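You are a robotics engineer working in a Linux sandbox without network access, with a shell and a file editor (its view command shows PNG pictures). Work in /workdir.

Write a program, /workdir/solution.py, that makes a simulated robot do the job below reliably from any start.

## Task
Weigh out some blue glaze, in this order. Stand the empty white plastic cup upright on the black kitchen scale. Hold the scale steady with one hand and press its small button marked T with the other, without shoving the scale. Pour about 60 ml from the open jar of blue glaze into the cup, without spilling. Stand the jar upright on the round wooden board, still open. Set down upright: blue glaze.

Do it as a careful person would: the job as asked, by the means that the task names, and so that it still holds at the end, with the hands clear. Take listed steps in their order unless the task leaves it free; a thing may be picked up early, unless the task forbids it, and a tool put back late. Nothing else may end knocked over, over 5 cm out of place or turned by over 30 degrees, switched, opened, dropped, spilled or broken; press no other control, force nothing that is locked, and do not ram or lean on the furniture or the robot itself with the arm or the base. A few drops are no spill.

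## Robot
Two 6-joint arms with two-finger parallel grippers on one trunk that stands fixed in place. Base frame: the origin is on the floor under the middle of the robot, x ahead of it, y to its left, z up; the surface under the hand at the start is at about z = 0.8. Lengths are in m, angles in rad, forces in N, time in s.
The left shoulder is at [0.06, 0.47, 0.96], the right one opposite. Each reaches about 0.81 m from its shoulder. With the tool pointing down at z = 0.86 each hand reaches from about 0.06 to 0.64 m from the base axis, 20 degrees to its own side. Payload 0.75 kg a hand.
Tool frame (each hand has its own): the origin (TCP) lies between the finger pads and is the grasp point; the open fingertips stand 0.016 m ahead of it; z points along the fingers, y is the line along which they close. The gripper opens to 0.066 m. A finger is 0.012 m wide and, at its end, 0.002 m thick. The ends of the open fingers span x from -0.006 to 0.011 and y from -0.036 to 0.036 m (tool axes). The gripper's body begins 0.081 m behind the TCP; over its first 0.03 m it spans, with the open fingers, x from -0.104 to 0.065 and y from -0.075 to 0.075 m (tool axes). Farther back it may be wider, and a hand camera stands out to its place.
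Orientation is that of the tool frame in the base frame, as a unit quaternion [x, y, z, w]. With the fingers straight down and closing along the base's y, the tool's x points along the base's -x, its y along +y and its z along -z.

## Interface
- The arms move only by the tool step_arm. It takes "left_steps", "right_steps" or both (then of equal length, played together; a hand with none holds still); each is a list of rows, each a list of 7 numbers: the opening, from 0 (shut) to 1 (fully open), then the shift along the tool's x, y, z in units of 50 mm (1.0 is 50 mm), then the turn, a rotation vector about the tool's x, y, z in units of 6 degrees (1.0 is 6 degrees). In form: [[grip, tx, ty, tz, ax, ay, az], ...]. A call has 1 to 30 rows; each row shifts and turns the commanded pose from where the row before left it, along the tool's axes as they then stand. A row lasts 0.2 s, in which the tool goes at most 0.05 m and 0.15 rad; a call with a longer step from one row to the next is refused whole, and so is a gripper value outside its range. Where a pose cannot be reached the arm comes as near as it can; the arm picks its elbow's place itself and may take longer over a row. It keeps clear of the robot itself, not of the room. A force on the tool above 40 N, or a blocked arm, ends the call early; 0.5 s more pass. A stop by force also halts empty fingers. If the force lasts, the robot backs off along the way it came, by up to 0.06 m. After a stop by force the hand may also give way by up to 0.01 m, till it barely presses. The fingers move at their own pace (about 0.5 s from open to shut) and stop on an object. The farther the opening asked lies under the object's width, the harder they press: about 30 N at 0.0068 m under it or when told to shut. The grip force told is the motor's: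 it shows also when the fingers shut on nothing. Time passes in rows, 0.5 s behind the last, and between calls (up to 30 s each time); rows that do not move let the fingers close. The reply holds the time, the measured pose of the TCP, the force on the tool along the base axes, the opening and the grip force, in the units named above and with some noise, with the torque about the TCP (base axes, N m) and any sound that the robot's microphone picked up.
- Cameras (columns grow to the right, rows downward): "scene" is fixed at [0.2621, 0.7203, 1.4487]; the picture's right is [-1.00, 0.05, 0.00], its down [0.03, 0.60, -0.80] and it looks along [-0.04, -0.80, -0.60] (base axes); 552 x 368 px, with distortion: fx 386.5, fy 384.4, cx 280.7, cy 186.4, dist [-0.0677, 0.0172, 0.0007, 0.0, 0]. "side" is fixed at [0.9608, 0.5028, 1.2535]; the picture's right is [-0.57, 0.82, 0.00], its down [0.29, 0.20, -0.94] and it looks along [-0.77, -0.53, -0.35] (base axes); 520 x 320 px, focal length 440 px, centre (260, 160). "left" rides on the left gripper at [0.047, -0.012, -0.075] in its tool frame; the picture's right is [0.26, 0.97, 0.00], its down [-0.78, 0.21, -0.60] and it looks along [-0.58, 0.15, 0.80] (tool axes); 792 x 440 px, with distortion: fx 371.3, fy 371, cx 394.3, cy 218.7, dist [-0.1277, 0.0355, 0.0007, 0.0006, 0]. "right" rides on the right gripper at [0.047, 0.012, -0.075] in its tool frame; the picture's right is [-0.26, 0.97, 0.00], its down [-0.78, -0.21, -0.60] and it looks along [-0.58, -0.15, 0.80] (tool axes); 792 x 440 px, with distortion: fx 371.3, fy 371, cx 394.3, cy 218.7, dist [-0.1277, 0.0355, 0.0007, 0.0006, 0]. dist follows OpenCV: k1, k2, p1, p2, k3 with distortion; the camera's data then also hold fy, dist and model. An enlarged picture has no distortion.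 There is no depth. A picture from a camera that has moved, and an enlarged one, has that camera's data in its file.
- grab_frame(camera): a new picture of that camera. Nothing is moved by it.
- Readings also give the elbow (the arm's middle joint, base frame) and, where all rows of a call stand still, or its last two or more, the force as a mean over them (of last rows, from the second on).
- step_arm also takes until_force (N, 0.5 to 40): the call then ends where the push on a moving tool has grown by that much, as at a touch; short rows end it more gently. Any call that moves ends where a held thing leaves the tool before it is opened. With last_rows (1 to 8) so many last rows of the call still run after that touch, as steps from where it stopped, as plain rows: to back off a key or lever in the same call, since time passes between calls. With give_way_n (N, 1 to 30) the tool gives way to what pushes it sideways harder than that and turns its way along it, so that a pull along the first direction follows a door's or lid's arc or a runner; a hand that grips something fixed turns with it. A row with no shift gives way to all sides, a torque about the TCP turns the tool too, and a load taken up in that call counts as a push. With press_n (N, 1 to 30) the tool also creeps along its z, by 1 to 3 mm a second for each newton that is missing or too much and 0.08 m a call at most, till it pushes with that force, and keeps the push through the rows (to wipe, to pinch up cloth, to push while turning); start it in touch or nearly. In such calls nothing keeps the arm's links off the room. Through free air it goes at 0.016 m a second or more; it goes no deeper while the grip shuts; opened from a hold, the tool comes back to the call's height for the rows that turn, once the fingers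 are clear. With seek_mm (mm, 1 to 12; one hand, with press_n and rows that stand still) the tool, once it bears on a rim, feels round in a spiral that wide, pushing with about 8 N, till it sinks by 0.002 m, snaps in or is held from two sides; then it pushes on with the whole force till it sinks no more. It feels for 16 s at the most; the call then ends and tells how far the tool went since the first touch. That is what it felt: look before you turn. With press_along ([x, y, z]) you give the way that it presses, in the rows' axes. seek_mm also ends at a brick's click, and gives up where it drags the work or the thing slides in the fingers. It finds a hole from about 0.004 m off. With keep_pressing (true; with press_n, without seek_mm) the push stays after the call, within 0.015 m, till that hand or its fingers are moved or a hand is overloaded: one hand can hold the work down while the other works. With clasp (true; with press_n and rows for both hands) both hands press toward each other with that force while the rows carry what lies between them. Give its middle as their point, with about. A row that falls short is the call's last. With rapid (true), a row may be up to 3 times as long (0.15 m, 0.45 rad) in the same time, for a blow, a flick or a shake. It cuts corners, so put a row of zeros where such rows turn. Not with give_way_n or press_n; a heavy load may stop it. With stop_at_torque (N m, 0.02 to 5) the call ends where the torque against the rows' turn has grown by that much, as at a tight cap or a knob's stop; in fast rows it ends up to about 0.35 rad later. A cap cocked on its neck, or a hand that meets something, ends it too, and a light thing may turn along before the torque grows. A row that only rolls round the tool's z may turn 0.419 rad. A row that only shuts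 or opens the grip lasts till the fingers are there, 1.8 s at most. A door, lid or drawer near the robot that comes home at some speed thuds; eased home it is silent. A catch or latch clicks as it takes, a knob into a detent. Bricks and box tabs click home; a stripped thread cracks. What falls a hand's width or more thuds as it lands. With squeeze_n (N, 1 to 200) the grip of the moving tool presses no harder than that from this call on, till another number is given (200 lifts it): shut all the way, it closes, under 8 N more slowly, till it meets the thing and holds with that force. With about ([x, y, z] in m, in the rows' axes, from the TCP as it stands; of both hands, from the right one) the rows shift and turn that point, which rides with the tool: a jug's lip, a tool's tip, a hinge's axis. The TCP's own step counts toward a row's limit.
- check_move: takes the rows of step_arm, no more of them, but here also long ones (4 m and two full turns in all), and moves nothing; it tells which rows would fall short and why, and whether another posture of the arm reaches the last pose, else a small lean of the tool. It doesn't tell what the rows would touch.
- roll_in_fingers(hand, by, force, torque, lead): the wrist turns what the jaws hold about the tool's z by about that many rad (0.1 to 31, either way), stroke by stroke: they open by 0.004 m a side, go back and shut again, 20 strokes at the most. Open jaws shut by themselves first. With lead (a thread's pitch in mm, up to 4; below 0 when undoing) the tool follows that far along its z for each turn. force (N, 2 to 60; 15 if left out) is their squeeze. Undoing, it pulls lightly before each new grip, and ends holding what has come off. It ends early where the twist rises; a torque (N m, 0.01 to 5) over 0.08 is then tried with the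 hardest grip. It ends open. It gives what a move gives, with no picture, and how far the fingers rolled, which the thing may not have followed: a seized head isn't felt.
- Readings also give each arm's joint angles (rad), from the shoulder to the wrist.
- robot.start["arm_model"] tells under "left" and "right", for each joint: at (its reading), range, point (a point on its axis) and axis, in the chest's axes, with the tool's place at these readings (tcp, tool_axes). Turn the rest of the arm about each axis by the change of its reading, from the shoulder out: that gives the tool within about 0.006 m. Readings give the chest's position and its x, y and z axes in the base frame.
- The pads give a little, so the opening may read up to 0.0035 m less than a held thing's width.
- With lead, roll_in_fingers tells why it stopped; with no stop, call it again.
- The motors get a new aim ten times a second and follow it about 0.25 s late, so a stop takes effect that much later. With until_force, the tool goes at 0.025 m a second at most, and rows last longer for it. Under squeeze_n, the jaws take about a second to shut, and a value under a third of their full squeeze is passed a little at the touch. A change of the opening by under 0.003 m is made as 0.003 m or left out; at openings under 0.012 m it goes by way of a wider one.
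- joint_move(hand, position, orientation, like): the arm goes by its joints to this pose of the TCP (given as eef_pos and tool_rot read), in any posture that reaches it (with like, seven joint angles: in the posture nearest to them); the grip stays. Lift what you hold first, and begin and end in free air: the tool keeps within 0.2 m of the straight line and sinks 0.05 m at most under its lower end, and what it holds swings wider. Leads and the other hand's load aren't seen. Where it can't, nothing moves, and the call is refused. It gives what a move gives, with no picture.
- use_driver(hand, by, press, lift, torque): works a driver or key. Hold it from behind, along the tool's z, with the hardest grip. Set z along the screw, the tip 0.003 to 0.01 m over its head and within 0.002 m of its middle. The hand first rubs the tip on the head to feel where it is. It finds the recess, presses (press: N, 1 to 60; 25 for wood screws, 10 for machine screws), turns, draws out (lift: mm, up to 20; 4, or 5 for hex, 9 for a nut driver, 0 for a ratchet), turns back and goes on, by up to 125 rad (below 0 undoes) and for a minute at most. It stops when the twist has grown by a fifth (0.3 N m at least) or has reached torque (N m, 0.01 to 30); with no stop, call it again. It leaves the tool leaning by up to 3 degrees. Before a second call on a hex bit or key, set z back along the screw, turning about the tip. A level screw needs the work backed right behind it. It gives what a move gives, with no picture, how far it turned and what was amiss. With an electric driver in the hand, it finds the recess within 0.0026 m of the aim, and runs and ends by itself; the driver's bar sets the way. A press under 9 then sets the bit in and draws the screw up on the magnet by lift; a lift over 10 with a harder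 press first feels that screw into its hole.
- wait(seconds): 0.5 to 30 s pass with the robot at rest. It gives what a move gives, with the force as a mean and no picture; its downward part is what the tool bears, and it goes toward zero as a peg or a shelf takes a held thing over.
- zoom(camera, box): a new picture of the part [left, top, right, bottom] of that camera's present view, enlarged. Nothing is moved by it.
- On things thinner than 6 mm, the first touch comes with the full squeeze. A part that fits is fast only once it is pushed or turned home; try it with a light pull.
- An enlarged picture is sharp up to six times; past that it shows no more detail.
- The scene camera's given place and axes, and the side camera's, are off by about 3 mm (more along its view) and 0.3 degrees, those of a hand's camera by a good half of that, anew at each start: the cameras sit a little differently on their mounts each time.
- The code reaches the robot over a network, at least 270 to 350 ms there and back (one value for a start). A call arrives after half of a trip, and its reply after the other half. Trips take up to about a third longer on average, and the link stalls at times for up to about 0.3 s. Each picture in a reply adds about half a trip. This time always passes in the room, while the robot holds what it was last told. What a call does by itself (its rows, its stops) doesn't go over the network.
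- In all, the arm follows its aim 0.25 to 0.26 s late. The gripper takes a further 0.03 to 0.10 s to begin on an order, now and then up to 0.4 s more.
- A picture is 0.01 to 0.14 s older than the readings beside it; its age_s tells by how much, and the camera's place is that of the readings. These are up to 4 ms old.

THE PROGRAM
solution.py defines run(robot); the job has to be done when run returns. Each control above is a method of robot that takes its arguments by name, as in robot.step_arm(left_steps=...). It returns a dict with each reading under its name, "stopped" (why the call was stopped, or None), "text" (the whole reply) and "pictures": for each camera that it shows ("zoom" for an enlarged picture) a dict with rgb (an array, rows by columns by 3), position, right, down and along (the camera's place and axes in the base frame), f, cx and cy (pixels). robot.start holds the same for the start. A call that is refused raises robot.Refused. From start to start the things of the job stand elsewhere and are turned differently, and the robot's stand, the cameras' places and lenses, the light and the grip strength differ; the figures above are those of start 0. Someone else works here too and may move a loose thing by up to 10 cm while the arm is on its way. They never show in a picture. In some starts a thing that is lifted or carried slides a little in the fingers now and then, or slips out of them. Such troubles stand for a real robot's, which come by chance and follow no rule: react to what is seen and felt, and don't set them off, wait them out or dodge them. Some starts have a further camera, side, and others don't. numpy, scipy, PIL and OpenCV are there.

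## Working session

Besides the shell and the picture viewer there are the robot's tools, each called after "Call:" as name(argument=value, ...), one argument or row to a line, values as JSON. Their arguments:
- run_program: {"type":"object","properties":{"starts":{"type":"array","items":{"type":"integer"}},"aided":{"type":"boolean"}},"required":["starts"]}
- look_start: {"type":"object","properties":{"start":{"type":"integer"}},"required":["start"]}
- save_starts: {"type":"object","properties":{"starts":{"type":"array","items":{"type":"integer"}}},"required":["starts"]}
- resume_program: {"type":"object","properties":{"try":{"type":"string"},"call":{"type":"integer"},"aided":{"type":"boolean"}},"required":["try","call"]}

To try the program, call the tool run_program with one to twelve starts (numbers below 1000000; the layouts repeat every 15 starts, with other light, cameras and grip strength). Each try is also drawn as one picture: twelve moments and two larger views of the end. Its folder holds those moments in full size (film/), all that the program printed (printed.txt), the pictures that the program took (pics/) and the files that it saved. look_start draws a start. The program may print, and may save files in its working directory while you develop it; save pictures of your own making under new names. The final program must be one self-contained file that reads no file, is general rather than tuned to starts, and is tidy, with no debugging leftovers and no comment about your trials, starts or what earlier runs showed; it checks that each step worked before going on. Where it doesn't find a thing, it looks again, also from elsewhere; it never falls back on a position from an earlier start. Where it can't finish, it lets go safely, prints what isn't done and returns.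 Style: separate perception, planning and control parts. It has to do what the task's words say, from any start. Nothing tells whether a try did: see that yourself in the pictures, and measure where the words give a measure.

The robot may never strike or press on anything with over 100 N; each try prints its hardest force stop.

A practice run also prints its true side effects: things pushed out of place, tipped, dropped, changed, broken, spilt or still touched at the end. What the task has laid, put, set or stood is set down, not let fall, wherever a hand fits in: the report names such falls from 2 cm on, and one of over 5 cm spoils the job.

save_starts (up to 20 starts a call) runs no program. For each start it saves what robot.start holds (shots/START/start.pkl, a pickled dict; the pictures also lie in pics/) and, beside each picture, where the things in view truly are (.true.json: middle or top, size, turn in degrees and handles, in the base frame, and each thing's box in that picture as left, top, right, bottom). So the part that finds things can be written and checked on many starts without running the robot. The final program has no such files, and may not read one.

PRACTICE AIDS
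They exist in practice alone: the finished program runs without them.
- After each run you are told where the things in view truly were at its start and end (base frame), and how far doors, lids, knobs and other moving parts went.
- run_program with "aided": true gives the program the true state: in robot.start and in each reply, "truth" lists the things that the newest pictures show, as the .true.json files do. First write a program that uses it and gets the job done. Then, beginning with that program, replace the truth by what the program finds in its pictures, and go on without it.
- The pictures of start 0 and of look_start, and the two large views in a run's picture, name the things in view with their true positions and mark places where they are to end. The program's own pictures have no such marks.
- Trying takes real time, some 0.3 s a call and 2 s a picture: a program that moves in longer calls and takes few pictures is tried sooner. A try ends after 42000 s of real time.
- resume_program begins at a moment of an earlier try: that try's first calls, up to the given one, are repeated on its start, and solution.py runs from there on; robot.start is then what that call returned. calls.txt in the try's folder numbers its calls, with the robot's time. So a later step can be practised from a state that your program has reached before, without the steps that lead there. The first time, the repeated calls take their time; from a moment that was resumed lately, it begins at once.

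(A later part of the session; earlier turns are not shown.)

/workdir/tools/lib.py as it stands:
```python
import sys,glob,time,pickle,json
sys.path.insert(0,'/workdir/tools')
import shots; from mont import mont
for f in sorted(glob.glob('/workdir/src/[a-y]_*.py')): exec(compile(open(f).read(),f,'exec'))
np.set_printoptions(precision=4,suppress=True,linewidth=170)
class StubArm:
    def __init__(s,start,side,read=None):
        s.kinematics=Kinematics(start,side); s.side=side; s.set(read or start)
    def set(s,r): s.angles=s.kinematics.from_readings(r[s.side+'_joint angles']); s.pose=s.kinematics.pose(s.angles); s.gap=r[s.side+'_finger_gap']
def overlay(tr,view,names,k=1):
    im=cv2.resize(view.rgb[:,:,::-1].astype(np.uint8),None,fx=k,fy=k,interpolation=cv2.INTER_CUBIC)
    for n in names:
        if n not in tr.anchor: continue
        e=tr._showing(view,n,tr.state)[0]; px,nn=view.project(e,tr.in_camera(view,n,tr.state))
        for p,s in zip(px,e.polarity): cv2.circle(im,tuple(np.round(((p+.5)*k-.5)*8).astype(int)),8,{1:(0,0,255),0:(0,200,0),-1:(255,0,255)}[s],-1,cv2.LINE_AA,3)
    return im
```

```bash
cd /workdir; cat src/e_job.py; cat src/z_dev.py; cat tools/build.sh
```

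```text
# ======================================================================================
# The job
# ======================================================================================


class Job:
    """The steps of the task. Each can be started again from wherever it went wrong."""

    SQUEEZE = {"cup": 12, "jar": 200}
    GRAMS_PER_RADIAN = 6.5 / DEG
    # A little more runs out after the last reading.
    ENOUGH = TARGET_GRAMS - 2

    def __init__(self, robot):
        self.arms = {side: Arm(robot.start, side) for side in SIDES}
        self.eyes = Eyes(robot, self.arms)
        self.tracker = self.eyes.tracker
        self.planner = Planner(self.arms, self.eyes)
        self.control = Controller(robot, self.arms, self.tracker)
        self.taken_from = {}
        self.poured, self.dry_tilt = 0, 24 * DEG

    # ---- moving

    def move(self, side, pose):
        pace = 0.5 if self.tracker.held_by(side) else 1.0
        self.control.follow(side, self.planner.route(side, pose), pace)

    def bring(self, name, pose):
        """Carry a held vessel to this pose."""
        self.move(self.tracker.holder[name], pose @ self.tracker.grip_on(name))

    def rest(self, *sides):
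        """Take these hands out of the way, as far as they are empty."""
        for side in sides:
            pose = self.planner.resting(side)
            away = np.linalg.norm(self.tracker.tool(side) - pose) > 0.1
            if away and not self.tracker.held_by(side):
                self.move(side, pose)

    def face(self, side, targets, seen_from, **options):
        """Bring a hand's camera to a new place from which it sees the targets."""
        self.move(side, self.planner.viewpoint(side, targets, seen_from, **options))
        self.control.grip(side, FULL_GAP)
        seen_from.append(self.tracker.angles(side))

    # ---- looking

    def search_round(self, name, area, point):
        """Look for a thing round a point from two places, with the nearest empty hand."""
        side = min((side for side in SIDES if not self.tracker.held_by(side)),
                   key=lambda side: np.linalg.norm(self.arms[side].kinematics.shoulder - point))
        self.rest(OTHER[side])
        seen_from = []
        for _ in range(2):
            try:
                self.face(side, point + ring(0.1, 0, 16), seen_from, ignore=[name])
            except NoWay:
                return False
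            if self.eyes.search(side, name, area):
                return True
        return False

    def search_by_hand(self, name, area):
        """Search an area strip by strip, from the robot outward."""
        strips = int(np.ceil((area[1, 1] - area[0, 1]) / 0.4))
        middles = sorted(np.linspace(*area[:, 1], 2 * strips + 1)[1::2], key=abs)
        return any(self.search_round(name, area, np.array([area[:, 0].mean(), y, TABLE + 0.04]))
                   for y in middles)

    def search_from_afar(self, name, area):
        return any(self.eyes.search(camera, name, area) for camera in self.eyes.fixed)

    def find(self, name):
        """Search for a thing, first near where it last was, and from several places."""
        areas = [WORK_AREA]
        if name in self.tracker.anchor:
            last = place(self.tracker.thing(name))[:2]
            areas.insert(0, np.array([last - 0.13, last + 0.13]))
        if not any(self.search_from_afar(name, area) or self.search_by_hand(name, area)
                   for area in areas):
            raise Trouble(f"the {name} is nowhere to be seen")

    def is_in_place(self, name, side=None):
        """Whether a camera, this hand's first, shows a thing where it is expected or close by."""
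        if name not in self.tracker.anchor:
            return False
        cameras = [side, OTHER[side], *self.eyes.fixed] if side else [*self.eyes.fixed, *SIDES]
        for times in (0, 5):
            self.tracker.doubt(name, times)
            if any(self.eyes.confirms(camera, name) for camera in cameras):
                return True
        return False

    def locate(self, *names):
        for name in names:
            if not self.is_in_place(name):
                self.find(name)

    def check(self, name, side):
        if not self.is_in_place(name, side):
            raise Trouble(f"the {name} is no longer seen where it was")

    def calibrate(self, side):
        """Learn an arm's errors by looking at the scale from four postures."""
        seen_from, misses = [], 0
        while len(seen_from) - misses < 4:
            self.rest(OTHER[side])
            self.face(side, carry(self.tracker.thing("scale"), SCALE_TOP), seen_from)
            if self.eyes.studies_scale(side):
                continue
            misses += 1
            if misses == 1:
                self.locate("scale")
            elif misses > 4 or not self.search_by_hand("scale", WORK_AREA):
                raise Trouble(f"the {side} hand's camera does not make out the scale")

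    def stands_on(self, name, support):
        self.locate(support, name)
        return self.tracker.is_over(name, support)

    def weigh(self, side, coming=NO_SPHERES):
        """Read the scale with an empty hand's camera or a fixed one, moving the hand if need be."""
        seen_from = [self.tracker.angles(side)]
        for _ in range(4):
            for camera in [side, *self.eyes.fixed]:
                grams = self.eyes.grams(camera)
                if grams is not None:
                    return grams
            display = carry(self.tracker.thing("scale"), DISPLAY_OUTLINE)
            self.face(side, display, seen_from, coming=coming)
        raise Trouble("the scale's display cannot be read")

    # ---- handling the vessels

    def check_hold(self, name):
        """Make sure that a vessel is still in the fingers, and see how it lies in them."""
        side = self.tracker.holder[name]
        if self.arms[side].is_shut:
            raise Trouble(f"the {name} is not in the fingers")
        self.is_in_place(name, OTHER[side])

    def pick_up(self, name, support, to_pour=False):
        """Take a vessel by its wall, as suits setting it on the support later."""
        self.rest(*SIDES)
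        self.locate(name)
        side, turn, grip = self.planner.grasp(name, support, to_pour)
        self.control.grip(side, PINCH_GAP)
        self.move(side, raised(self.tracker.thing(name) @ turn @ grip, HOVER))
        for height in (0.036, 0):
            self.check(name, side)
            self.control.reach(side, raised(self.tracker.thing(name) @ turn @ grip, height), 0.3)
        self.check(name, side)
        self.taken_from[name] = self.tracker.thing(name) @ turn
        for squeeze in (5, self.SQUEEZE[name]):
            self.control.grip(side, 0, squeeze_n=squeeze)
        self.tracker.picked_up(name, side, self.taken_from[name])
        self.control.rise(side, 0.03, pace=0.25)
        self.check_hold(name)

    def lower(self, name, pose):
        """Lower the held vessel till it stands at this pose."""
        if not self.control.touch(self.tracker.holder[name], pose @ self.tracker.grip_on(name), 6):
            raise Trouble(f"the {name} met nothing to stand on")

    def release(self, name):
        side = self.tracker.holder[name]
        for gap in (0.01, 0.023):
            self.control.grip(side, gap)
        self.tracker.let_go(name)
        self.control.rise(side, HOVER, pace=0.3)

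    def put_back(self, name):
        """Stand a held vessel where it was taken from."""
        self.bring(name, raised(self.taken_from[name], 0.03))
        self.lower(name, self.taken_from[name])
        self.release(name)

    def stand(self, name, support):
        """Stand a vessel on the scale or the board, unless it is there."""
        if name not in self.tracker.holder:
            if self.stands_on(name, support):
                return
            self.pick_up(name, support)
        side = self.tracker.holder[name]
        self.rest(OTHER[side])
        self.locate(support)
        spot = self.planner.spot(name, support)
        self.bring(name, raised(self.tracker.thing(support) @ spot, 0.03))
        self.check_hold(name)
        self.check(support, side)
        self.lower(name, self.tracker.thing(support) @ spot)
        self.check(support, side)
        self.release(name)
        self.check(name, side)
        if not self.stands_on(name, support):
            raise Trouble(f"the {name} does not stand on the {support}")

    # ---- pouring

    def tip_jar(self, azimuth, tilts, spare=0.0):
        """Take the jar through these tilts, with its lip over the cup."""
        side = self.tracker.holder["jar"]
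        jars = raised(pouring(self.tracker.thing("cup"), azimuth, np.array(tilts)), spare)
        way = self.arms[side].kinematics.solve(jars @ self.tracker.grip_on("jar"))
        self.control.follow(side, np.vstack([self.tracker.angles(side), way]), pace=0.5)

    def right_jar(self, azimuth):
        """Tip the jar back, rising a little as it starts."""
        tilts = np.linspace(tilt_of(self.tracker.thing("jar")), 0, 16)[1:]
        self.tip_jar(azimuth, tilts, spare=0.015)

    def check_lip(self):
        lip = place(self.tracker.thing("jar") @ frame([SHAPES["jar"].rim, 0, 0]))
        if np.linalg.norm((lip - place(self.tracker.thing("cup")))[:2]) > 0.02:
            raise Trouble("the jar's lip is not over the middle of the cup")

    def dose(self, azimuth, watcher, swept):
        """Tip the jar a little at a time till the scale shows enough."""
        self.tip_jar(azimuth, np.linspace(0, self.dry_tilt, 9))
        self.check("cup", watcher)
        self.tracker.cup_is_empty = False
        while self.poured < self.ENOUGH:
            self.check_hold("jar")
            tilt = tilt_of(self.tracker.thing("jar"))
            if tilt > 92 * DEG:
                raise Trouble("no more glaze comes out of the jar")
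            self.dry_tilt = max(self.dry_tilt, tilt - 12 * DEG)
            missing = self.ENOUGH + 1 - self.poured
            step = np.clip(missing / self.GRAMS_PER_RADIAN, 0.3 * DEG, 3.5 * DEG)
            self.tip_jar(azimuth, [tilt + (step if self.poured else 3 * DEG)])
            self.check_lip()
            if self.poured:
                self.control.wait(1)
            self.poured = self.weigh(watcher, swept)

    # ---- the steps

    def survey(self):
        """Find the things, and learn the arms' errors."""
        for name in SHAPES:
            self.search_from_afar(name, WORK_AREA)
        if "scale" not in self.tracker.anchor:
            self.find("scale")
        for side in SIDES:
            self.calibrate(side)
        for name in SHAPES:
            if name not in self.tracker.anchor:
                self.find(name)

    def place_cup(self):
        self.stand("cup", "scale")

    def tare(self):
        """One hand bears on the scale while the other presses its button."""
        self.rest(*SIDES)
        self.place_cup()
        holder, hold, press = self.planner.tare()
        presser = OTHER[holder]
        poses = {holder: hold, presser: press}
        for side, pose in poses.items():
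            self.control.grip(side, 0, squeeze_n=200)
            self.move(side, raised(self.tracker.thing("scale") @ pose, HOVER))
            self.check("scale", side)
        for side, pose in poses.items():
            near = raised(self.tracker.thing("scale") @ pose, 0.025)
            self.control.reach(side, near, tolerance=0.004)
            self.check("scale", side)
        if not self.control.touch(holder, self.tracker.thing("scale") @ hold, force=7):
            raise Trouble("the steadying hand did not meet the scale")
        self.check("scale", presser)
        self.control.touch(presser, self.tracker.thing("scale") @ press, force=27)
        self.control.rise(presser, HOVER)
        self.control.rise(holder, HOVER)
        self.rest(presser)
        if self.weigh(holder) > 1:
            raise Trouble("the scale does not show zero")

    def pour(self):
        """One hand pours while the other's camera watches the cup and the display."""
        if self.poured >= self.ENOUGH:
            return
        if "jar" not in self.tracker.holder:
            self.place_cup()
            self.pick_up("jar", "board", to_pour=True)
        watcher = OTHER[self.tracker.holder["jar"]]
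        self.rest(watcher)
        if not self.stands_on("cup", "scale"):
            self.put_back("jar")
            raise Trouble("the cup is no longer on the scale")
        azimuth, swept = self.planner.pour()
        targets = np.vstack([carry(self.tracker.thing("scale"), DISPLAY_OUTLINE),
                             carry(self.tracker.thing("cup"), ring(0.055, 0, 8))])
        self.face(watcher, targets, [], coming=swept)
        self.poured = self.weigh(watcher, swept)
        self.check("cup", watcher)
        self.bring("jar", raised(pouring(self.tracker.thing("cup"), azimuth, 0.0), 0.01))
        self.check_hold("jar")
        self.check("cup", watcher)
        try:
            self.dose(azimuth, watcher, swept)
        finally:
            self.right_jar(azimuth)
        self.poured = self.weigh(watcher, swept)
        if self.poured < TARGET_GRAMS - TOLERANCE_GRAMS:
            raise Trouble(f"the scale shows only {self.poured} g")

    def place_jar(self):
        self.stand("jar", "board")

    def finish(self):
        """Take the hands away, and see that both vessels still stand where they belong."""
        for step in (self.place_cup, self.place_jar):
            self.rest(*SIDES)
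            step()
        self.rest(*SIDES)

    # ---- when something has gone wrong

    def back_off(self):
        """Take note of what has left the fingers, and lift the hands clear of the things."""
        for side in SIDES:
            name = self.tracker.held_by(side)
            if name and self.arms[side].is_shut:
                self.tracker.let_go(name)
                self.control.grip(side, PINCH_GAP)
            clear = TABLE + (0.13 if self.tracker.held_by(side) else 0.17)
            missing = clear - self.tracker.tool(side)[2, 3]
            if missing > 0.005:
                self.control.rise(side, missing)

    def clear_hands(self):
        """Stand down whatever is held, and take the hands away."""
        self.back_off()
        for name in list(self.tracker.holder):
            self.put_back(name)
        self.rest(*SIDES)


def attempt(step, job, tries, errors):
    """Try a step several times, every third time afresh. Returns the last trouble, or None."""
    trouble = None
    for count in range(tries):
        try:
            if count % 3:
                job.back_off()
            elif count:
                job.clear_hands()
            step()
            return None
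        except errors as error:
            trouble = error
            print(f"Setback: {trouble}.")
    return trouble


def run(robot):
    job = Job(robot)
    errors = (Trouble, robot.Refused)
    steps = [("find the things", job.survey),
             ("stand the cup on the scale", job.place_cup),
             ("tare the scale", job.tare),
             ("pour the glaze", job.pour),
             ("stand the jar on the board", job.place_jar),
             ("check that all stands in place with the hands clear", job.finish)]
    for index, (_, step) in enumerate(steps):
        trouble = attempt(step, job, 8, errors)
        if trouble:
            attempt(job.clear_hands, job, 3, errors)
            print(f"Not done ({trouble}): " + "; ".join(title for title, _ in steps[index:]) + ".")
            return
    if job.poured > TARGET_GRAMS + TOLERANCE_GRAMS:
        print(f"Not done as asked: {job.poured} g of glaze are too much.")
    else:
        print(f"Done: the scale shows {job.poured} g of glaze.")


# ---------------- development logging (not part of the final program)
import pickle, time, traceback, builtins, os
_LOG = []
def note(*a):
    with open('out.txt', 'a') as f: builtins.print(*a, file=f)
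_print = builtins.print
def print(*a):
    _print(*a); note('##', *a)
_T = {}
_TN = dict(cup='mixing cup', jar='blue glaze jar', scale='scale', board='wooden bat')
def _slim(r):
    r = dict(r)
    if r.get('pictures'): r['pictures'] = {c: {k: (cv2.imencode('.png', np.asarray(v))[1] if k == 'rgb' else v) for k, v in p.items()} for c, p in r['pictures'].items()}
    return r
class Spy:
    def __init__(s, robot):
        s.r = robot; s.Refused = robot.Refused; s.start = robot.start; s.t = 0; s.n = 0; s.truth(s.start)
    def truth(s, r):
        for t in r.get('truth', []): _T[t['name']] = t
        s.t = r.get('time_s', s.t)
    def __getattr__(s, name):
        def call(**kw):
            s.n += 1
            try: r = getattr(s.r, name)(**kw)
            except s.Refused as e: _LOG.append((name, kw, str(e))); raise
            if not REPLAY: _LOG.append((name, kw, _slim(r)))
            s.truth(r)
            if name == 'step_arm':
                extra = [l for l in r['text'].split('\n') if l and not l.startswith(('left_', 'right_', 'chest', 'time_s', 'left joints', 'right joints', 'stops so'))]
                if extra: note('   TEXT', extra)
            return r
        return call
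REPLAY = False; HOOK = None
def _wrap(cls, name, show):
    f = getattr(cls, name)
    def g(self, *a, **k):
        t = time.process_time(); r = f(self, *a, **k); txt = show(self, r, *a)
        if txt is not None: note(f'[{SPY.n} t={SPY.t}] {name} {txt}' + (f' cpu {time.process_time()-t:.1f}' if time.process_time() - t > 1 else ''))
        return r
    setattr(cls, name, g)
def _f(v, k=1, d=0): return '(' + ' '.join(f'{x*k:.{d}f}' for x in v) + ')'
def _err(tr, n):
    t = _T.get(_TN[n])
    if not t: return ''
    P = tr.thing(n); e = _f(carry(P, -UP[None] * SHAPES[n].height / 2)[0] - t['centre'], 1e3)
    return e + (f" tilt {tilt_of(P)/DEG:.0f}/{t['tilt']}" if n in tr.holder or t['tilt'] else '')
def _obs(tr, r, view, names, *a):
    if HOOK: HOOK(tr, view, names, r)
    sc = {n: tr.score(view, n, tr.state) for n in names}
    return view.camera + ('Z ' if not view.distortion.any() else ' ') + ' '.join(f"{n}{'' if n in r else '!'} {s:.2f}{_err(tr, n)}" for n, s in sc.items() if s is not None)
def _pose(P): return _f(place(P), 1e3) + f' lean {180-tilt_of(P)/DEG:.0f}'
_wrap(Tracker, 'observe', _obs)
_wrap(Tracker, 'guesses', lambda s, r, v, n, a: f'{v.camera} {n} ' + ' '.join(_f(place(m[2][n]), 1e3) for m in r))
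_wrap(Eyes, 'grams', lambda s, r, c: f'{c} {r}')
_wrap(Job, 'move', lambda s, r, h, P: f'{h} {_pose(P)} err {_f(place(s.tracker.tool(h)-P),1e3)} q {_f(s.arms[h].angles,1/DEG)}')
_wrap(Controller, 'reach', lambda s, r, h, P, *a: f'{h} {_pose(P)} err {_f(place(s.tracker.tool(h)-P),1e3,1)} F {s.arms[h].lift} other {s.arms[OTHER[h]].lift} gap {s.arms[h].gap}')
_wrap(Controller, 'touch', lambda s, r, h, P, *a: f'{h} {r} off {_f(place(s.tracker.tool(h)-P),1e3,1)}')
_wrap(Controller, 'grip', lambda s, r, h, g: f'{h} {g} -> {s.arms[h].gap}')
_wrap(Planner, 'grasp', lambda s, r, *a: f'{a} {r[0]} grip {_f(turn_of(r[2]),1/DEG)}')
_wrap(Planner, 'tare', lambda s, r: f'holder {r[0]} {_pose(r[1])} {_pose(r[2])}')
_wrap(Planner, 'pour', lambda s, r: f'az {r[0]/DEG:.0f}')
_wrap(Planner, 'viewpoint', lambda s, r, *a: '')
_wrap(Job, 'tip_jar', lambda s, r, az, t, *a: f'{t[-1]/DEG:.1f} -> {tilt_of(s.tracker.thing("jar"))/DEG:.1f} lip {_f(carry(s.tracker.thing("jar"), np.array([[.0305,0,0]]))[0]-place(s.tracker.thing("cup")),1e3)}')
for _n in ('survey', 'place_cup', 'tare', 'pour', 'place_jar'):
    _wrap(Job, _n, lambda s, r: '=========== ' + ' '.join(_f(s.tracker.offsets(h), 1/DEG, 1) for h in SIDES))
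NO_SIDE = False; FLIP = False
_settle = Tracker.settle_ends
def _settle2(s, v):
    global FLIP
    if FLIP: s.stands_at('scale', s.thing('scale') @ spin(2, np.pi)); FLIP = False; note('forced flip')
    a = s.thing('scale'); _settle(s, v)
    if a[:3, 0] @ s.thing('scale')[:3, 0] < 0: note('## turned the scale round')
Tracker.settle_ends = _settle2
_run = run
def run(robot):
    global SPY
    SPY = Spy(robot)
    if NO_SIDE: robot.start['pictures'].pop('side', None)
    try: _run(SPY)
    except Exception: print(traceback.format_exc()[-900:])
    finally:
        note('cpu', time.process_time(), 'calls', SPY.n, 't', SPY.t)
        if not REPLAY: pickle.dump(dict(start=_slim(robot.start), log=_LOG), open('log.pkl', 'wb'))
#!/bin/sh
cd /workdir; if [ "$1" = final ]; then cat src/[a-y]_*.py; else cat src/[a-z]_*.py; fi > solution.py; python3 -m py_compile solution.py && wc -l solution.py
```

```bash
cd /workdir; ls; ls runs 2>/dev/null | tail -40; ls tries 2>/dev/null | tail -40; cat tools/pics.py; cat tools/probe.py; cat tools/replay.py; cat tools/summ.py
```

```text
__pycache__
exp
pics
runs
shots
solution.py
src
start0
tools
view
024_start123459
024_start20116
024_start2710
024_start3002
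024_start41283
024_start504
024_start61730
024_start654326
024_start7071
024_start88222
024_start9158
025_start123459
025_start2710
025_start61730
026_start123459
026_start1509
026_start2300
026_start3401
026_start4502
026_start5603
026_start6704
026_start7805
027_start1510
027_start1513
027_start1524
028_start105020
028_start120021
028_start135022
028_start150023
028_start165024
028_start180025
028_start195026
028_start30015
028_start45016
028_start60017
028_start75018
028_start90019
029_start90019
030_start90019
031_start90019
"""pics.py RUN numbers cols scale: saved pictures of a run"""
import sys,glob,cv2; sys.path.insert(0,'/workdir/tools'); from mont import mont
d=glob.glob(f'/workdir/runs/{sys.argv[1]}*')[0]; ims=[];tags=[]
for n in sys.argv[2].split(','):
    for f in sorted(glob.glob(f'{d}/pics/{int(n):03d}_*.png')):
        i=cv2.imread(f); ims.append(cv2.resize(i,(round(i.shape[1]*440/i.shape[0]),440))); tags.append(f.split('/')[-1][:-4])
mont(ims,'/workdir/view/a.png',int(sys.argv[3]),float(sys.argv[4]),tags)
def run(robot):
    s = robot.start
    for k in ("time_s", "right_eef_pos", "right_tool_rot", "right_finger_gap", "right_finger_force", "right_wrist_force", "right_ft_torque", "right_joint angles"):
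        print(k, s.get(k))
    for cam in ("scene", "side"):
        r = robot.grab_frame(camera=cam)
        for t in r.get("truth", []):
            if t["name"] in ("blue glaze jar", "mixing cup"):
                print(cam, {k: v for k, v in t.items() if k not in ("box", "boxes", "handles")})
"""replay.py RUN calls(comma list) [cols scale]: re-run current src on a logged run, draw overlays of the given calls"""
import os,sys,glob,pickle
os.environ['OMP_NUM_THREADS']='1'
sys.path.insert(0,'/workdir/tools'); from mont import mont
for f in sorted(glob.glob('/workdir/src/[a-z]_*.py')): exec(compile(open(f).read(),f,'exec'))
np.set_printoptions(precision=4,suppress=True,linewidth=170)
_l=open('/workdir/tools/lib.py').read(); exec(_l[_l.index('def overlay'):])
def fat(r):
    r=dict(r)
    if r.get('pictures'): r['pictures']={c:dict(p,rgb=cv2.imdecode(p['rgb'],1)) for c,p in r['pictures'].items()}
    return r
class End(BaseException): pass
class Fake:
    class Refused(Exception): pass
    def __init__(s,run,last=10**9): s.D=pickle.load(open(glob.glob(f'/workdir/runs/{run}*/log.pkl')[0],'rb')); s.start=fat(s.D['start']); s.i=0; s.last=last
    def __getattr__(s,name):
        def call(**kw):
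            if s.i>=min(len(s.D['log']),s.last): raise End
            n,k,r=s.D['log'][s.i]; s.i+=1
            if n!=name or k.get('camera')!=kw.get('camera'): _print('diverged at',s.i,n,name); raise End
            if isinstance(r,str): raise s.Refused(r)
            return fat(r)
        return call
def replay(name,last=10**9,hook=None):
    global REPLAY,HOOK
    REPLAY=True; HOOK=hook; os.chdir('/tmp'); open('out.txt','w').close()
    try: run(Fake(name,last))
    except End: pass
if __name__=='__main__':
    want=[int(x) for x in sys.argv[2].split(',')]; ims=[];tags=[]
    def hook(tr,view,names,ok):
        if SPY.n in want: ims.append(overlay(tr,view,names)); tags.append(f'{SPY.n} {view.camera} {ok}')
    replay(sys.argv[1],max(want),hook)
    mont([cv2.resize(i,(round(i.shape[1]*440/i.shape[0]),440)) for i in ims],'/workdir/view/a.png',int(sys.argv[3]) if len(sys.argv)>3 else 2,float(sys.argv[4]) if len(sys.argv)>4 else 1,tags)
import sys,re,glob
for d in sorted(sum((glob.glob(f'/workdir/runs/{a}*') for a in sys.argv[1:]),[])):
    try: L=open(d+'/out.txt').read().split('\n')
    except Exception: continue
    t=None; P=[]; lips=[]
    for l in L:
        m=re.search(r'tip_jar (\S+) -> (\S+) lip \((\S+) (\S+) (\S+)\)',l)
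        if m: t=float(m[2]); lips.append([float(x) for x in m.groups()[2:]])
        m=re.search(r'grams \w+ (\d+)',l)
        if m and t is not None and int(m[1]): P.append(f'{t:.1f}:{m[1]}')
    tl=[abs(int(a)-float(b)) for l in L for a,b in re.findall(r'tilt (\d+)/(\d+)',l)]
    print(d.split('/')[-1],' '.join(P),'| lip',max([max(abs(x[0]),abs(x[1])) for x in lips] or [0]),'tilterr',max(tl or [0]))
    T=[]
    for i,l in enumerate(L):
        if ' touch ' in l:
            F=[]
            for k in range(i-1,0,-1):
                m=re.search(r' reach .* F (\S+)',L[k])
                if m: F.insert(0,m[1])
                elif 'click' in L[k]: F.insert(0,'c')
                elif 'TEXT' not in L[k]: break
            print('    ',l.split('touch ')[1],' '.join(F))
    for l in L:
        if l.startswith('##') and 'Done' not in l or 'TEXT' in l and 'click' not in l: print('    ',l[:200])
```

```bash
cd /workdir; ls runs/028_start90019 runs/028_start90019/pics | head -150 | tr '\n' ' '; echo; sed -n 108,160p runs/028_start90019/calls.txt | cut -c1-170; cat runs/028_start30015/printed.txt | tail -20; cat runs/028_start45016/printed.txt | tail
```

```text
runs/028_start90019: calls.txt film film.png pics printed.txt solution.py  runs/028_start90019/pics: 000_left.json 000_left.png 000_right.json 000_right.png 000_scene.json 000_scene.png 000_side.json 000_side.png 001_scene.json 001_scene.png 002_zoom.json 002_zoom.png 004_scene.json 004_scene.png 005_zoom.json 005_zoom.png 006_zoom.json 006_zoom.png 007_zoom.json 007_zoom.png 008_scene.json 008_scene.png 009_zoom.json 009_zoom.png 010_zoom.json 010_zoom.png 011_zoom.json 011_zoom.png 012_zoom.json 012_zoom.png 013_zoom.json 013_zoom.png 015_zoom.json 015_zoom.png 016_scene.json 016_scene.png 017_zoom.json 017_zoom.png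 021_left.json 021_left.png 026_left.json 026_left.png 028_left.json 028_left.png 033_left.json 033_left.png 039_right.json 039_right.png 044_right.json 044_right.png 047_right.json 047_right.png 050_right.json 050_right.png 051_zoom.json 051_zoom.png 052_zoom.json 052_zoom.png 055_zoom.json 055_zoom.png 059_left.json 059_left.png 062_left.json 062_left.png 067_left.json 067_left.png 072_zoom.json 072_zoom.png 073_zoom.json 073_zoom.png 076_zoom.json 076_zoom.png 077_left.json 077_left.png 084_left.json 084_left.png 088_left.json 088_left.png 090_zoom.json 090_zoom.png 091_zoom.json 091_zoom.png 093_zoom.json 093_zoom.png 094_zoom.json 094_zoom.png 098_right.json 098_right.png 102_left.json 102_left.png 104_right.json 104_right.png 107_left.json 107_left.png 116_left.json 116_left.png 130_zoom.json 130_zoom.png 131_zoom.json 131_zoom.png 132_zoom.json 132_zoom.png 135_zoom.json 135_zoom.png 138_right.json 138_right.png 140_right.json 140_right.png 143_right.json 143_right.png 147_zoom.json 147_zoom.png 148_zoom.json 148_zoom.png 149_zoom.json 149_zoom.png 153_zoom.json 153_zoom.png 154_left.json 154_left.png 156_left.json 156_left.png 157_zoom.json 157_zoom.png 158_left.json 158_left.png 159_right.json 159_right.png 161_zoom.json 161_zoom.png 162_zoom.json 162_zoom.png 164_left.json 164_left.png 165_right.json 165_right.png 166_zoom.json 166_zoom.png 167_zoom.json 167_zoom.png 168_left.json 
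108 222.3 s step_arm
109 222.7 s zoom
110 225.6 s step_arm
111 229.2 s step_arm
112 229.6 s grab_frame
113 232.2 s step_arm
114 232.6 s grab_frame
115 235.2 s step_arm
116 235.6 s grab_frame
117 239.2 s step_arm
118 240.8 s step_arm
119 242.8 s step_arm
120 243.2 s zoom
121 243.9 s zoom
122 244.7 s zoom
123 251.4 s step_arm
124 252.9 s step_arm
125 253.3 s zoom
126 254.0 s grab_frame
127 261.2 s step_arm
128 261.6 s grab_frame
129 263.3 s zoom
130 264.0 s grab_frame
131 265.7 s grab_frame
132 266.4 s zoom
133 267.1 s zoom
134 270.8 s step_arm
135 271.2 s grab_frame
136 272.6 s grab_frame
137 273.5 s zoom
138 274.2 s zoom
139 274.9 s grab_frame
140 276.4 s grab_frame
141 277.2 s zoom
142 277.9 s zoom
143 278.6 s grab_frame
144 281.1 s step_arm
145 281.5 s zoom
146 282.2 s grab_frame
147 284.9 s step_arm
148 285.2 s zoom
149 286.0 s grab_frame
150 288.3 s step_arm
151 288.7 s zoom
152 289.4 s grab_frame
153 291.8 s step_arm
154 292.1 s zoom
155 292.9 s grab_frame
156 295.1 s step_arm
157 295.5 s zoom
158 296.3 s grab_frame
159 298.7 s step_arm
160 299.1 s zoom
Setback: the cup is no longer on the scale.
Done: the scale shows 61 g of glaze.
Setback: the right arm fell short (stopped in row 11 (right hand): the held thing left the tool; the commanded pose is now the measured one).
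Done: the scale shows 59 g of glaze.
```

```bash
cd /workdir; python3 tools/pics.py 028_start90019 143,147,148,149,153,154,156,157,158,159,161,162 4 0.6; ls runs/028_start30015/pics | grep png | tr '\n' ' '; sed -n 110,200p runs/028_start30015/calls.txt | tr '\n' ';'
```

```text
000_left.png 000_right.png 000_scene.png 000_side.png 001_scene.png 002_zoom.png 004_scene.png 005_zoom.png 006_scene.png 007_zoom.png 008_zoom.png 009_zoom.png 010_zoom.png 012_zoom.png 013_zoom.png 014_scene.png 015_zoom.png 019_left.png 024_left.png 026_left.png 029_left.png 035_right.png 040_right.png 043_right.png 048_right.png 049_zoom.png 050_zoom.png 054_zoom.png 058_left.png 060_left.png 063_left.png 068_zoom.png 069_zoom.png 073_zoom.png 074_right.png 079_right.png 084_left.png 085_zoom.png 086_zoom.png 089_zoom.png 090_zoom.png 094_right.png 099_left.png 101_right.png 103_left.png 111_left.png 123_zoom.png 124_zoom.png 125_zoom.png 126_zoom.png 127_scene.png 128_zoom.png 129_zoom.png 130_side.png 131_zoom.png 133_zoom.png 137_right.png 140_right.png 145_right.png 149_zoom.png 150_zoom.png 151_zoom.png 152_zoom.png 171_zoom.png 172_zoom.png 174_zoom.png 178_right.png 182_right.png 186_right.png 191_zoom.png 192_zoom.png 194_zoom.png 195_right.png 202_right.png 207_right.png 208_zoom.png 209_zoom.png 211_zoom.png 215_right.png 219_right.png 222_right.png 226_zoom.png 227_zoom.png 228_zoom.png 233_zoom.png 234_left.png 236_left.png 237_left.png 240_left.png 241_left.png 243_zoom.png 244_left.png 246_zoom.png 247_left.png 249_zoom.png 250_left.png 252_zoom.png 253_left.png 255_zoom.png 256_left.png 258_zoom.png 259_left.png 262_zoom.png 263_left.png 265_zoom.png 266_left.png 268_zoom.png 269_left.png 272_zoom.png 273_left.png 276_zoom.png 277_left.png 280_zoom.png 281_left.png 285_zoom.png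 287_zoom.png 290_zoom.png 294_zoom.png 295_right.png 296_zoom.png 305_right.png 306_zoom.png 311_right.png 312_zoom.png 313_zoom.png 315_zoom.png 316_zoom.png 317_zoom.png 318_zoom.png 110 238.9 s grab_frame;111 241.4 s step_arm;112 242.5 s step_arm;113 242.9 s grab_frame;114 245.4 s step_arm;115 246.5 s step_arm;116 247.6 s step_arm;117 247.9 s grab_frame;118 251.7 s step_arm;119 253.3 s step_arm;120 255.3 s step_arm;121 255.7 s zoom;122 256.3 s zoom;123 257.1 s zoom;124 257.7 s zoom;125 259.9 s step_arm;126 261.6 s step_arm;127 262.7 s step_arm;128 263.8 s step_arm;129 265.1 s step_arm;130 266.2 s step_arm;131 267.3 s step_arm;132 268.4 s step_arm;133 269.5 s step_arm;134 270.6 s step_arm;135 271.6 s step_arm;136 272.8 s step_arm;137 274.8 s step_arm;138 276.5 s step_arm;139 279.6 s step_arm;140 281.1 s step_arm;141 281.4 s zoom;142 282.0 s zoom;143 286.1 s step_arm;144 286.5 s zoom;145 289.9 s step_arm;146 295.5 s step_arm;147 295.9 s grab_frame;148 298.5 s step_arm;149 299.6 s step_arm;150 300.8 s step_arm;151 301.2 s grab_frame;152 303.7 s step_arm;153 304.8 s step_arm;154 305.9 s step_arm;155 306.2 s grab_frame;156 309.3 s step_arm;157 310.3 s step_arm;158 312.4 s step_arm;159 312.7 s zoom;160 313.4 s zoom;161 316.2 s step_arm;162 316.5 s zoom;163 317.4 s grab_frame;164 319.4 s step_arm;165 320.6 s step_arm;166 321.9 s step_arm;167 323.0 s step_arm;168 324.0 s step_arm;169 325.1 s step_arm;170 325.4 s grab_frame;171 327.8 s step_arm;172 329.3 s step_arm;173 332.4 s step_arm;174 332.7 s grab_frame;175 333.6 s zoom;176 334.2 s zoom;177 340.3 s step_arm;178 340.7 s zoom;179 343.9 s step_arm;180 348.0 s step_arm;181 348.3 s grab_frame;182 351.0 s step_arm;183 352.1 s step_arm;184 353.1 s step_arm;185 353.5 s grab_frame;186 356.0 s step_arm;187 357.1 s step_arm;188 357.5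 s grab_frame;189 361.1 s step_arm;190 362.3 s step_arm;191 364.3 s step_arm;192 364.8 s zoom;193 365.4 s zoom;194 366.1 s zoom;195 371.2 s step_arm;196 375.5 s step_arm;197 377.4 s step_arm;198 377.7 s zoom;199 378.5 s grab_frame;200 386.0 s step_arm;
```

View /workdir/view/a.png

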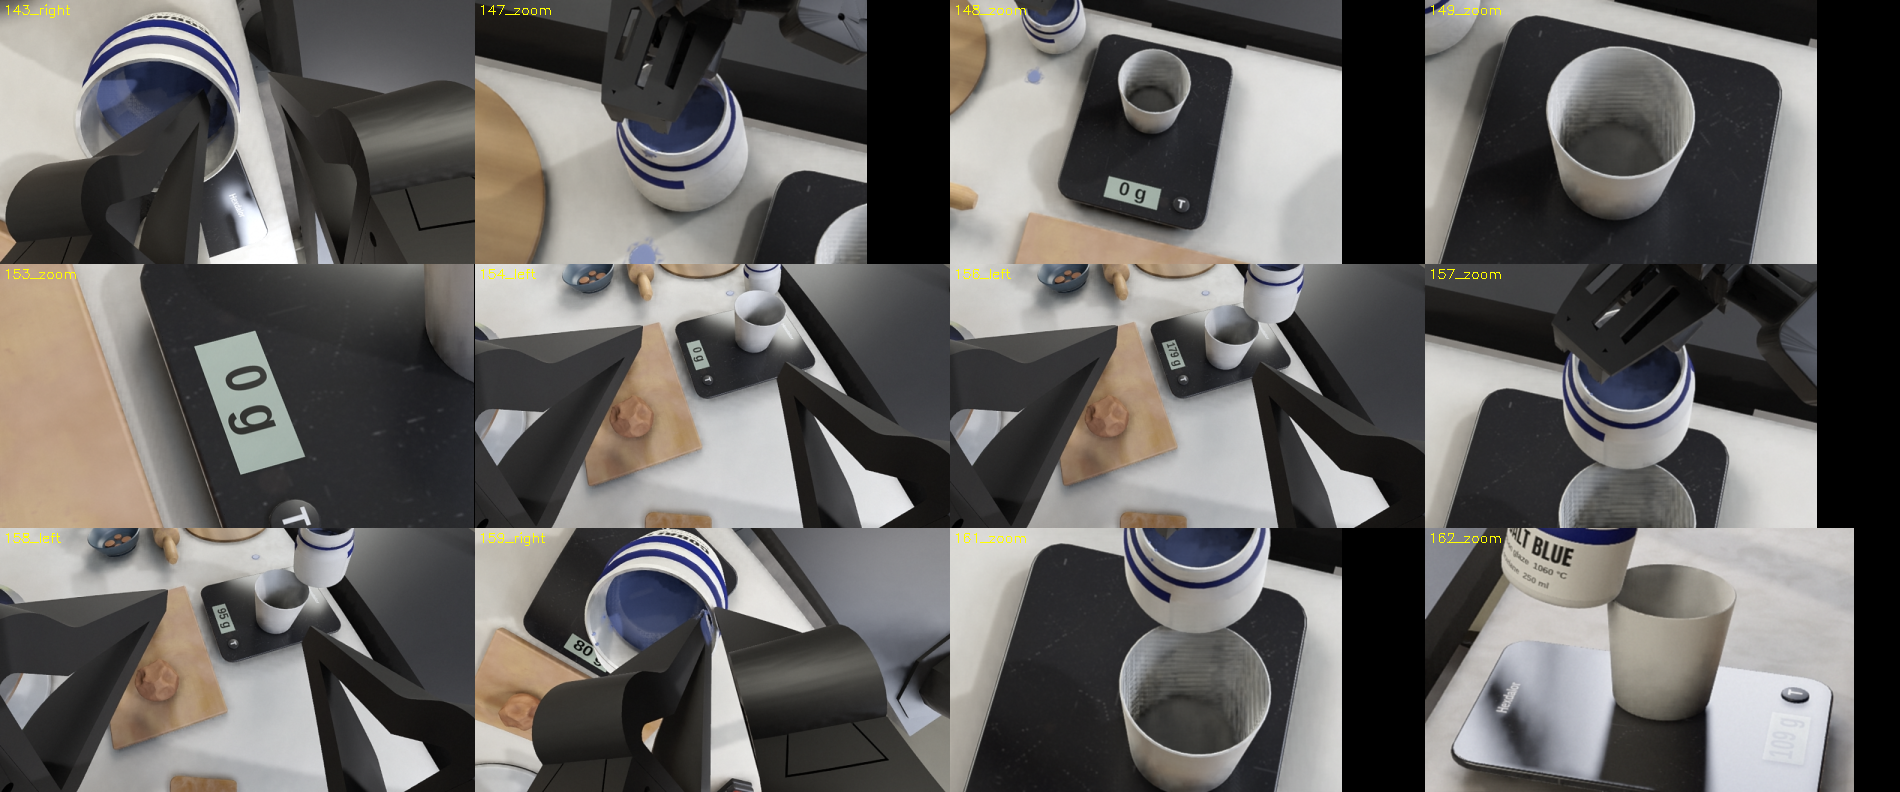

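```bash
cd /workdir; python3 tools/pics.py 028_start30015 123,124,125,126,127,128,130,131,133,145,149,150,151,152,171,172 4 0.6; sed -n 80,112p runs/028_start30015/calls.txt | tr '\n' ';'
```

```text
80 189.0 s grab_frame;81 191.0 s step_arm;82 192.3 s step_arm;83 193.4 s step_arm;84 194.4 s step_arm;85 195.5 s step_arm;86 196.5 s step_arm;87 196.9 s grab_frame;88 198.6 s step_arm;89 199.9 s step_arm;90 200.9 s step_arm;91 202.0 s step_arm;92 203.0 s step_arm;93 205.7 s step_arm;94 208.4 s step_arm;95 213.4 s step_arm;96 218.0 s step_arm;97 218.3 s zoom;98 219.1 s zoom;99 219.7 s zoom;100 220.4 s zoom;101 221.2 s grab_frame;102 222.4 s zoom;103 223.0 s zoom;104 223.6 s grab_frame;105 225.7 s zoom;106 231.1 s step_arm;107 231.5 s zoom;108 234.7 s step_arm;109 238.5 s step_arm;110 238.9 s grab_frame;111 241.4 s step_arm;112 242.5 s step_arm;
```

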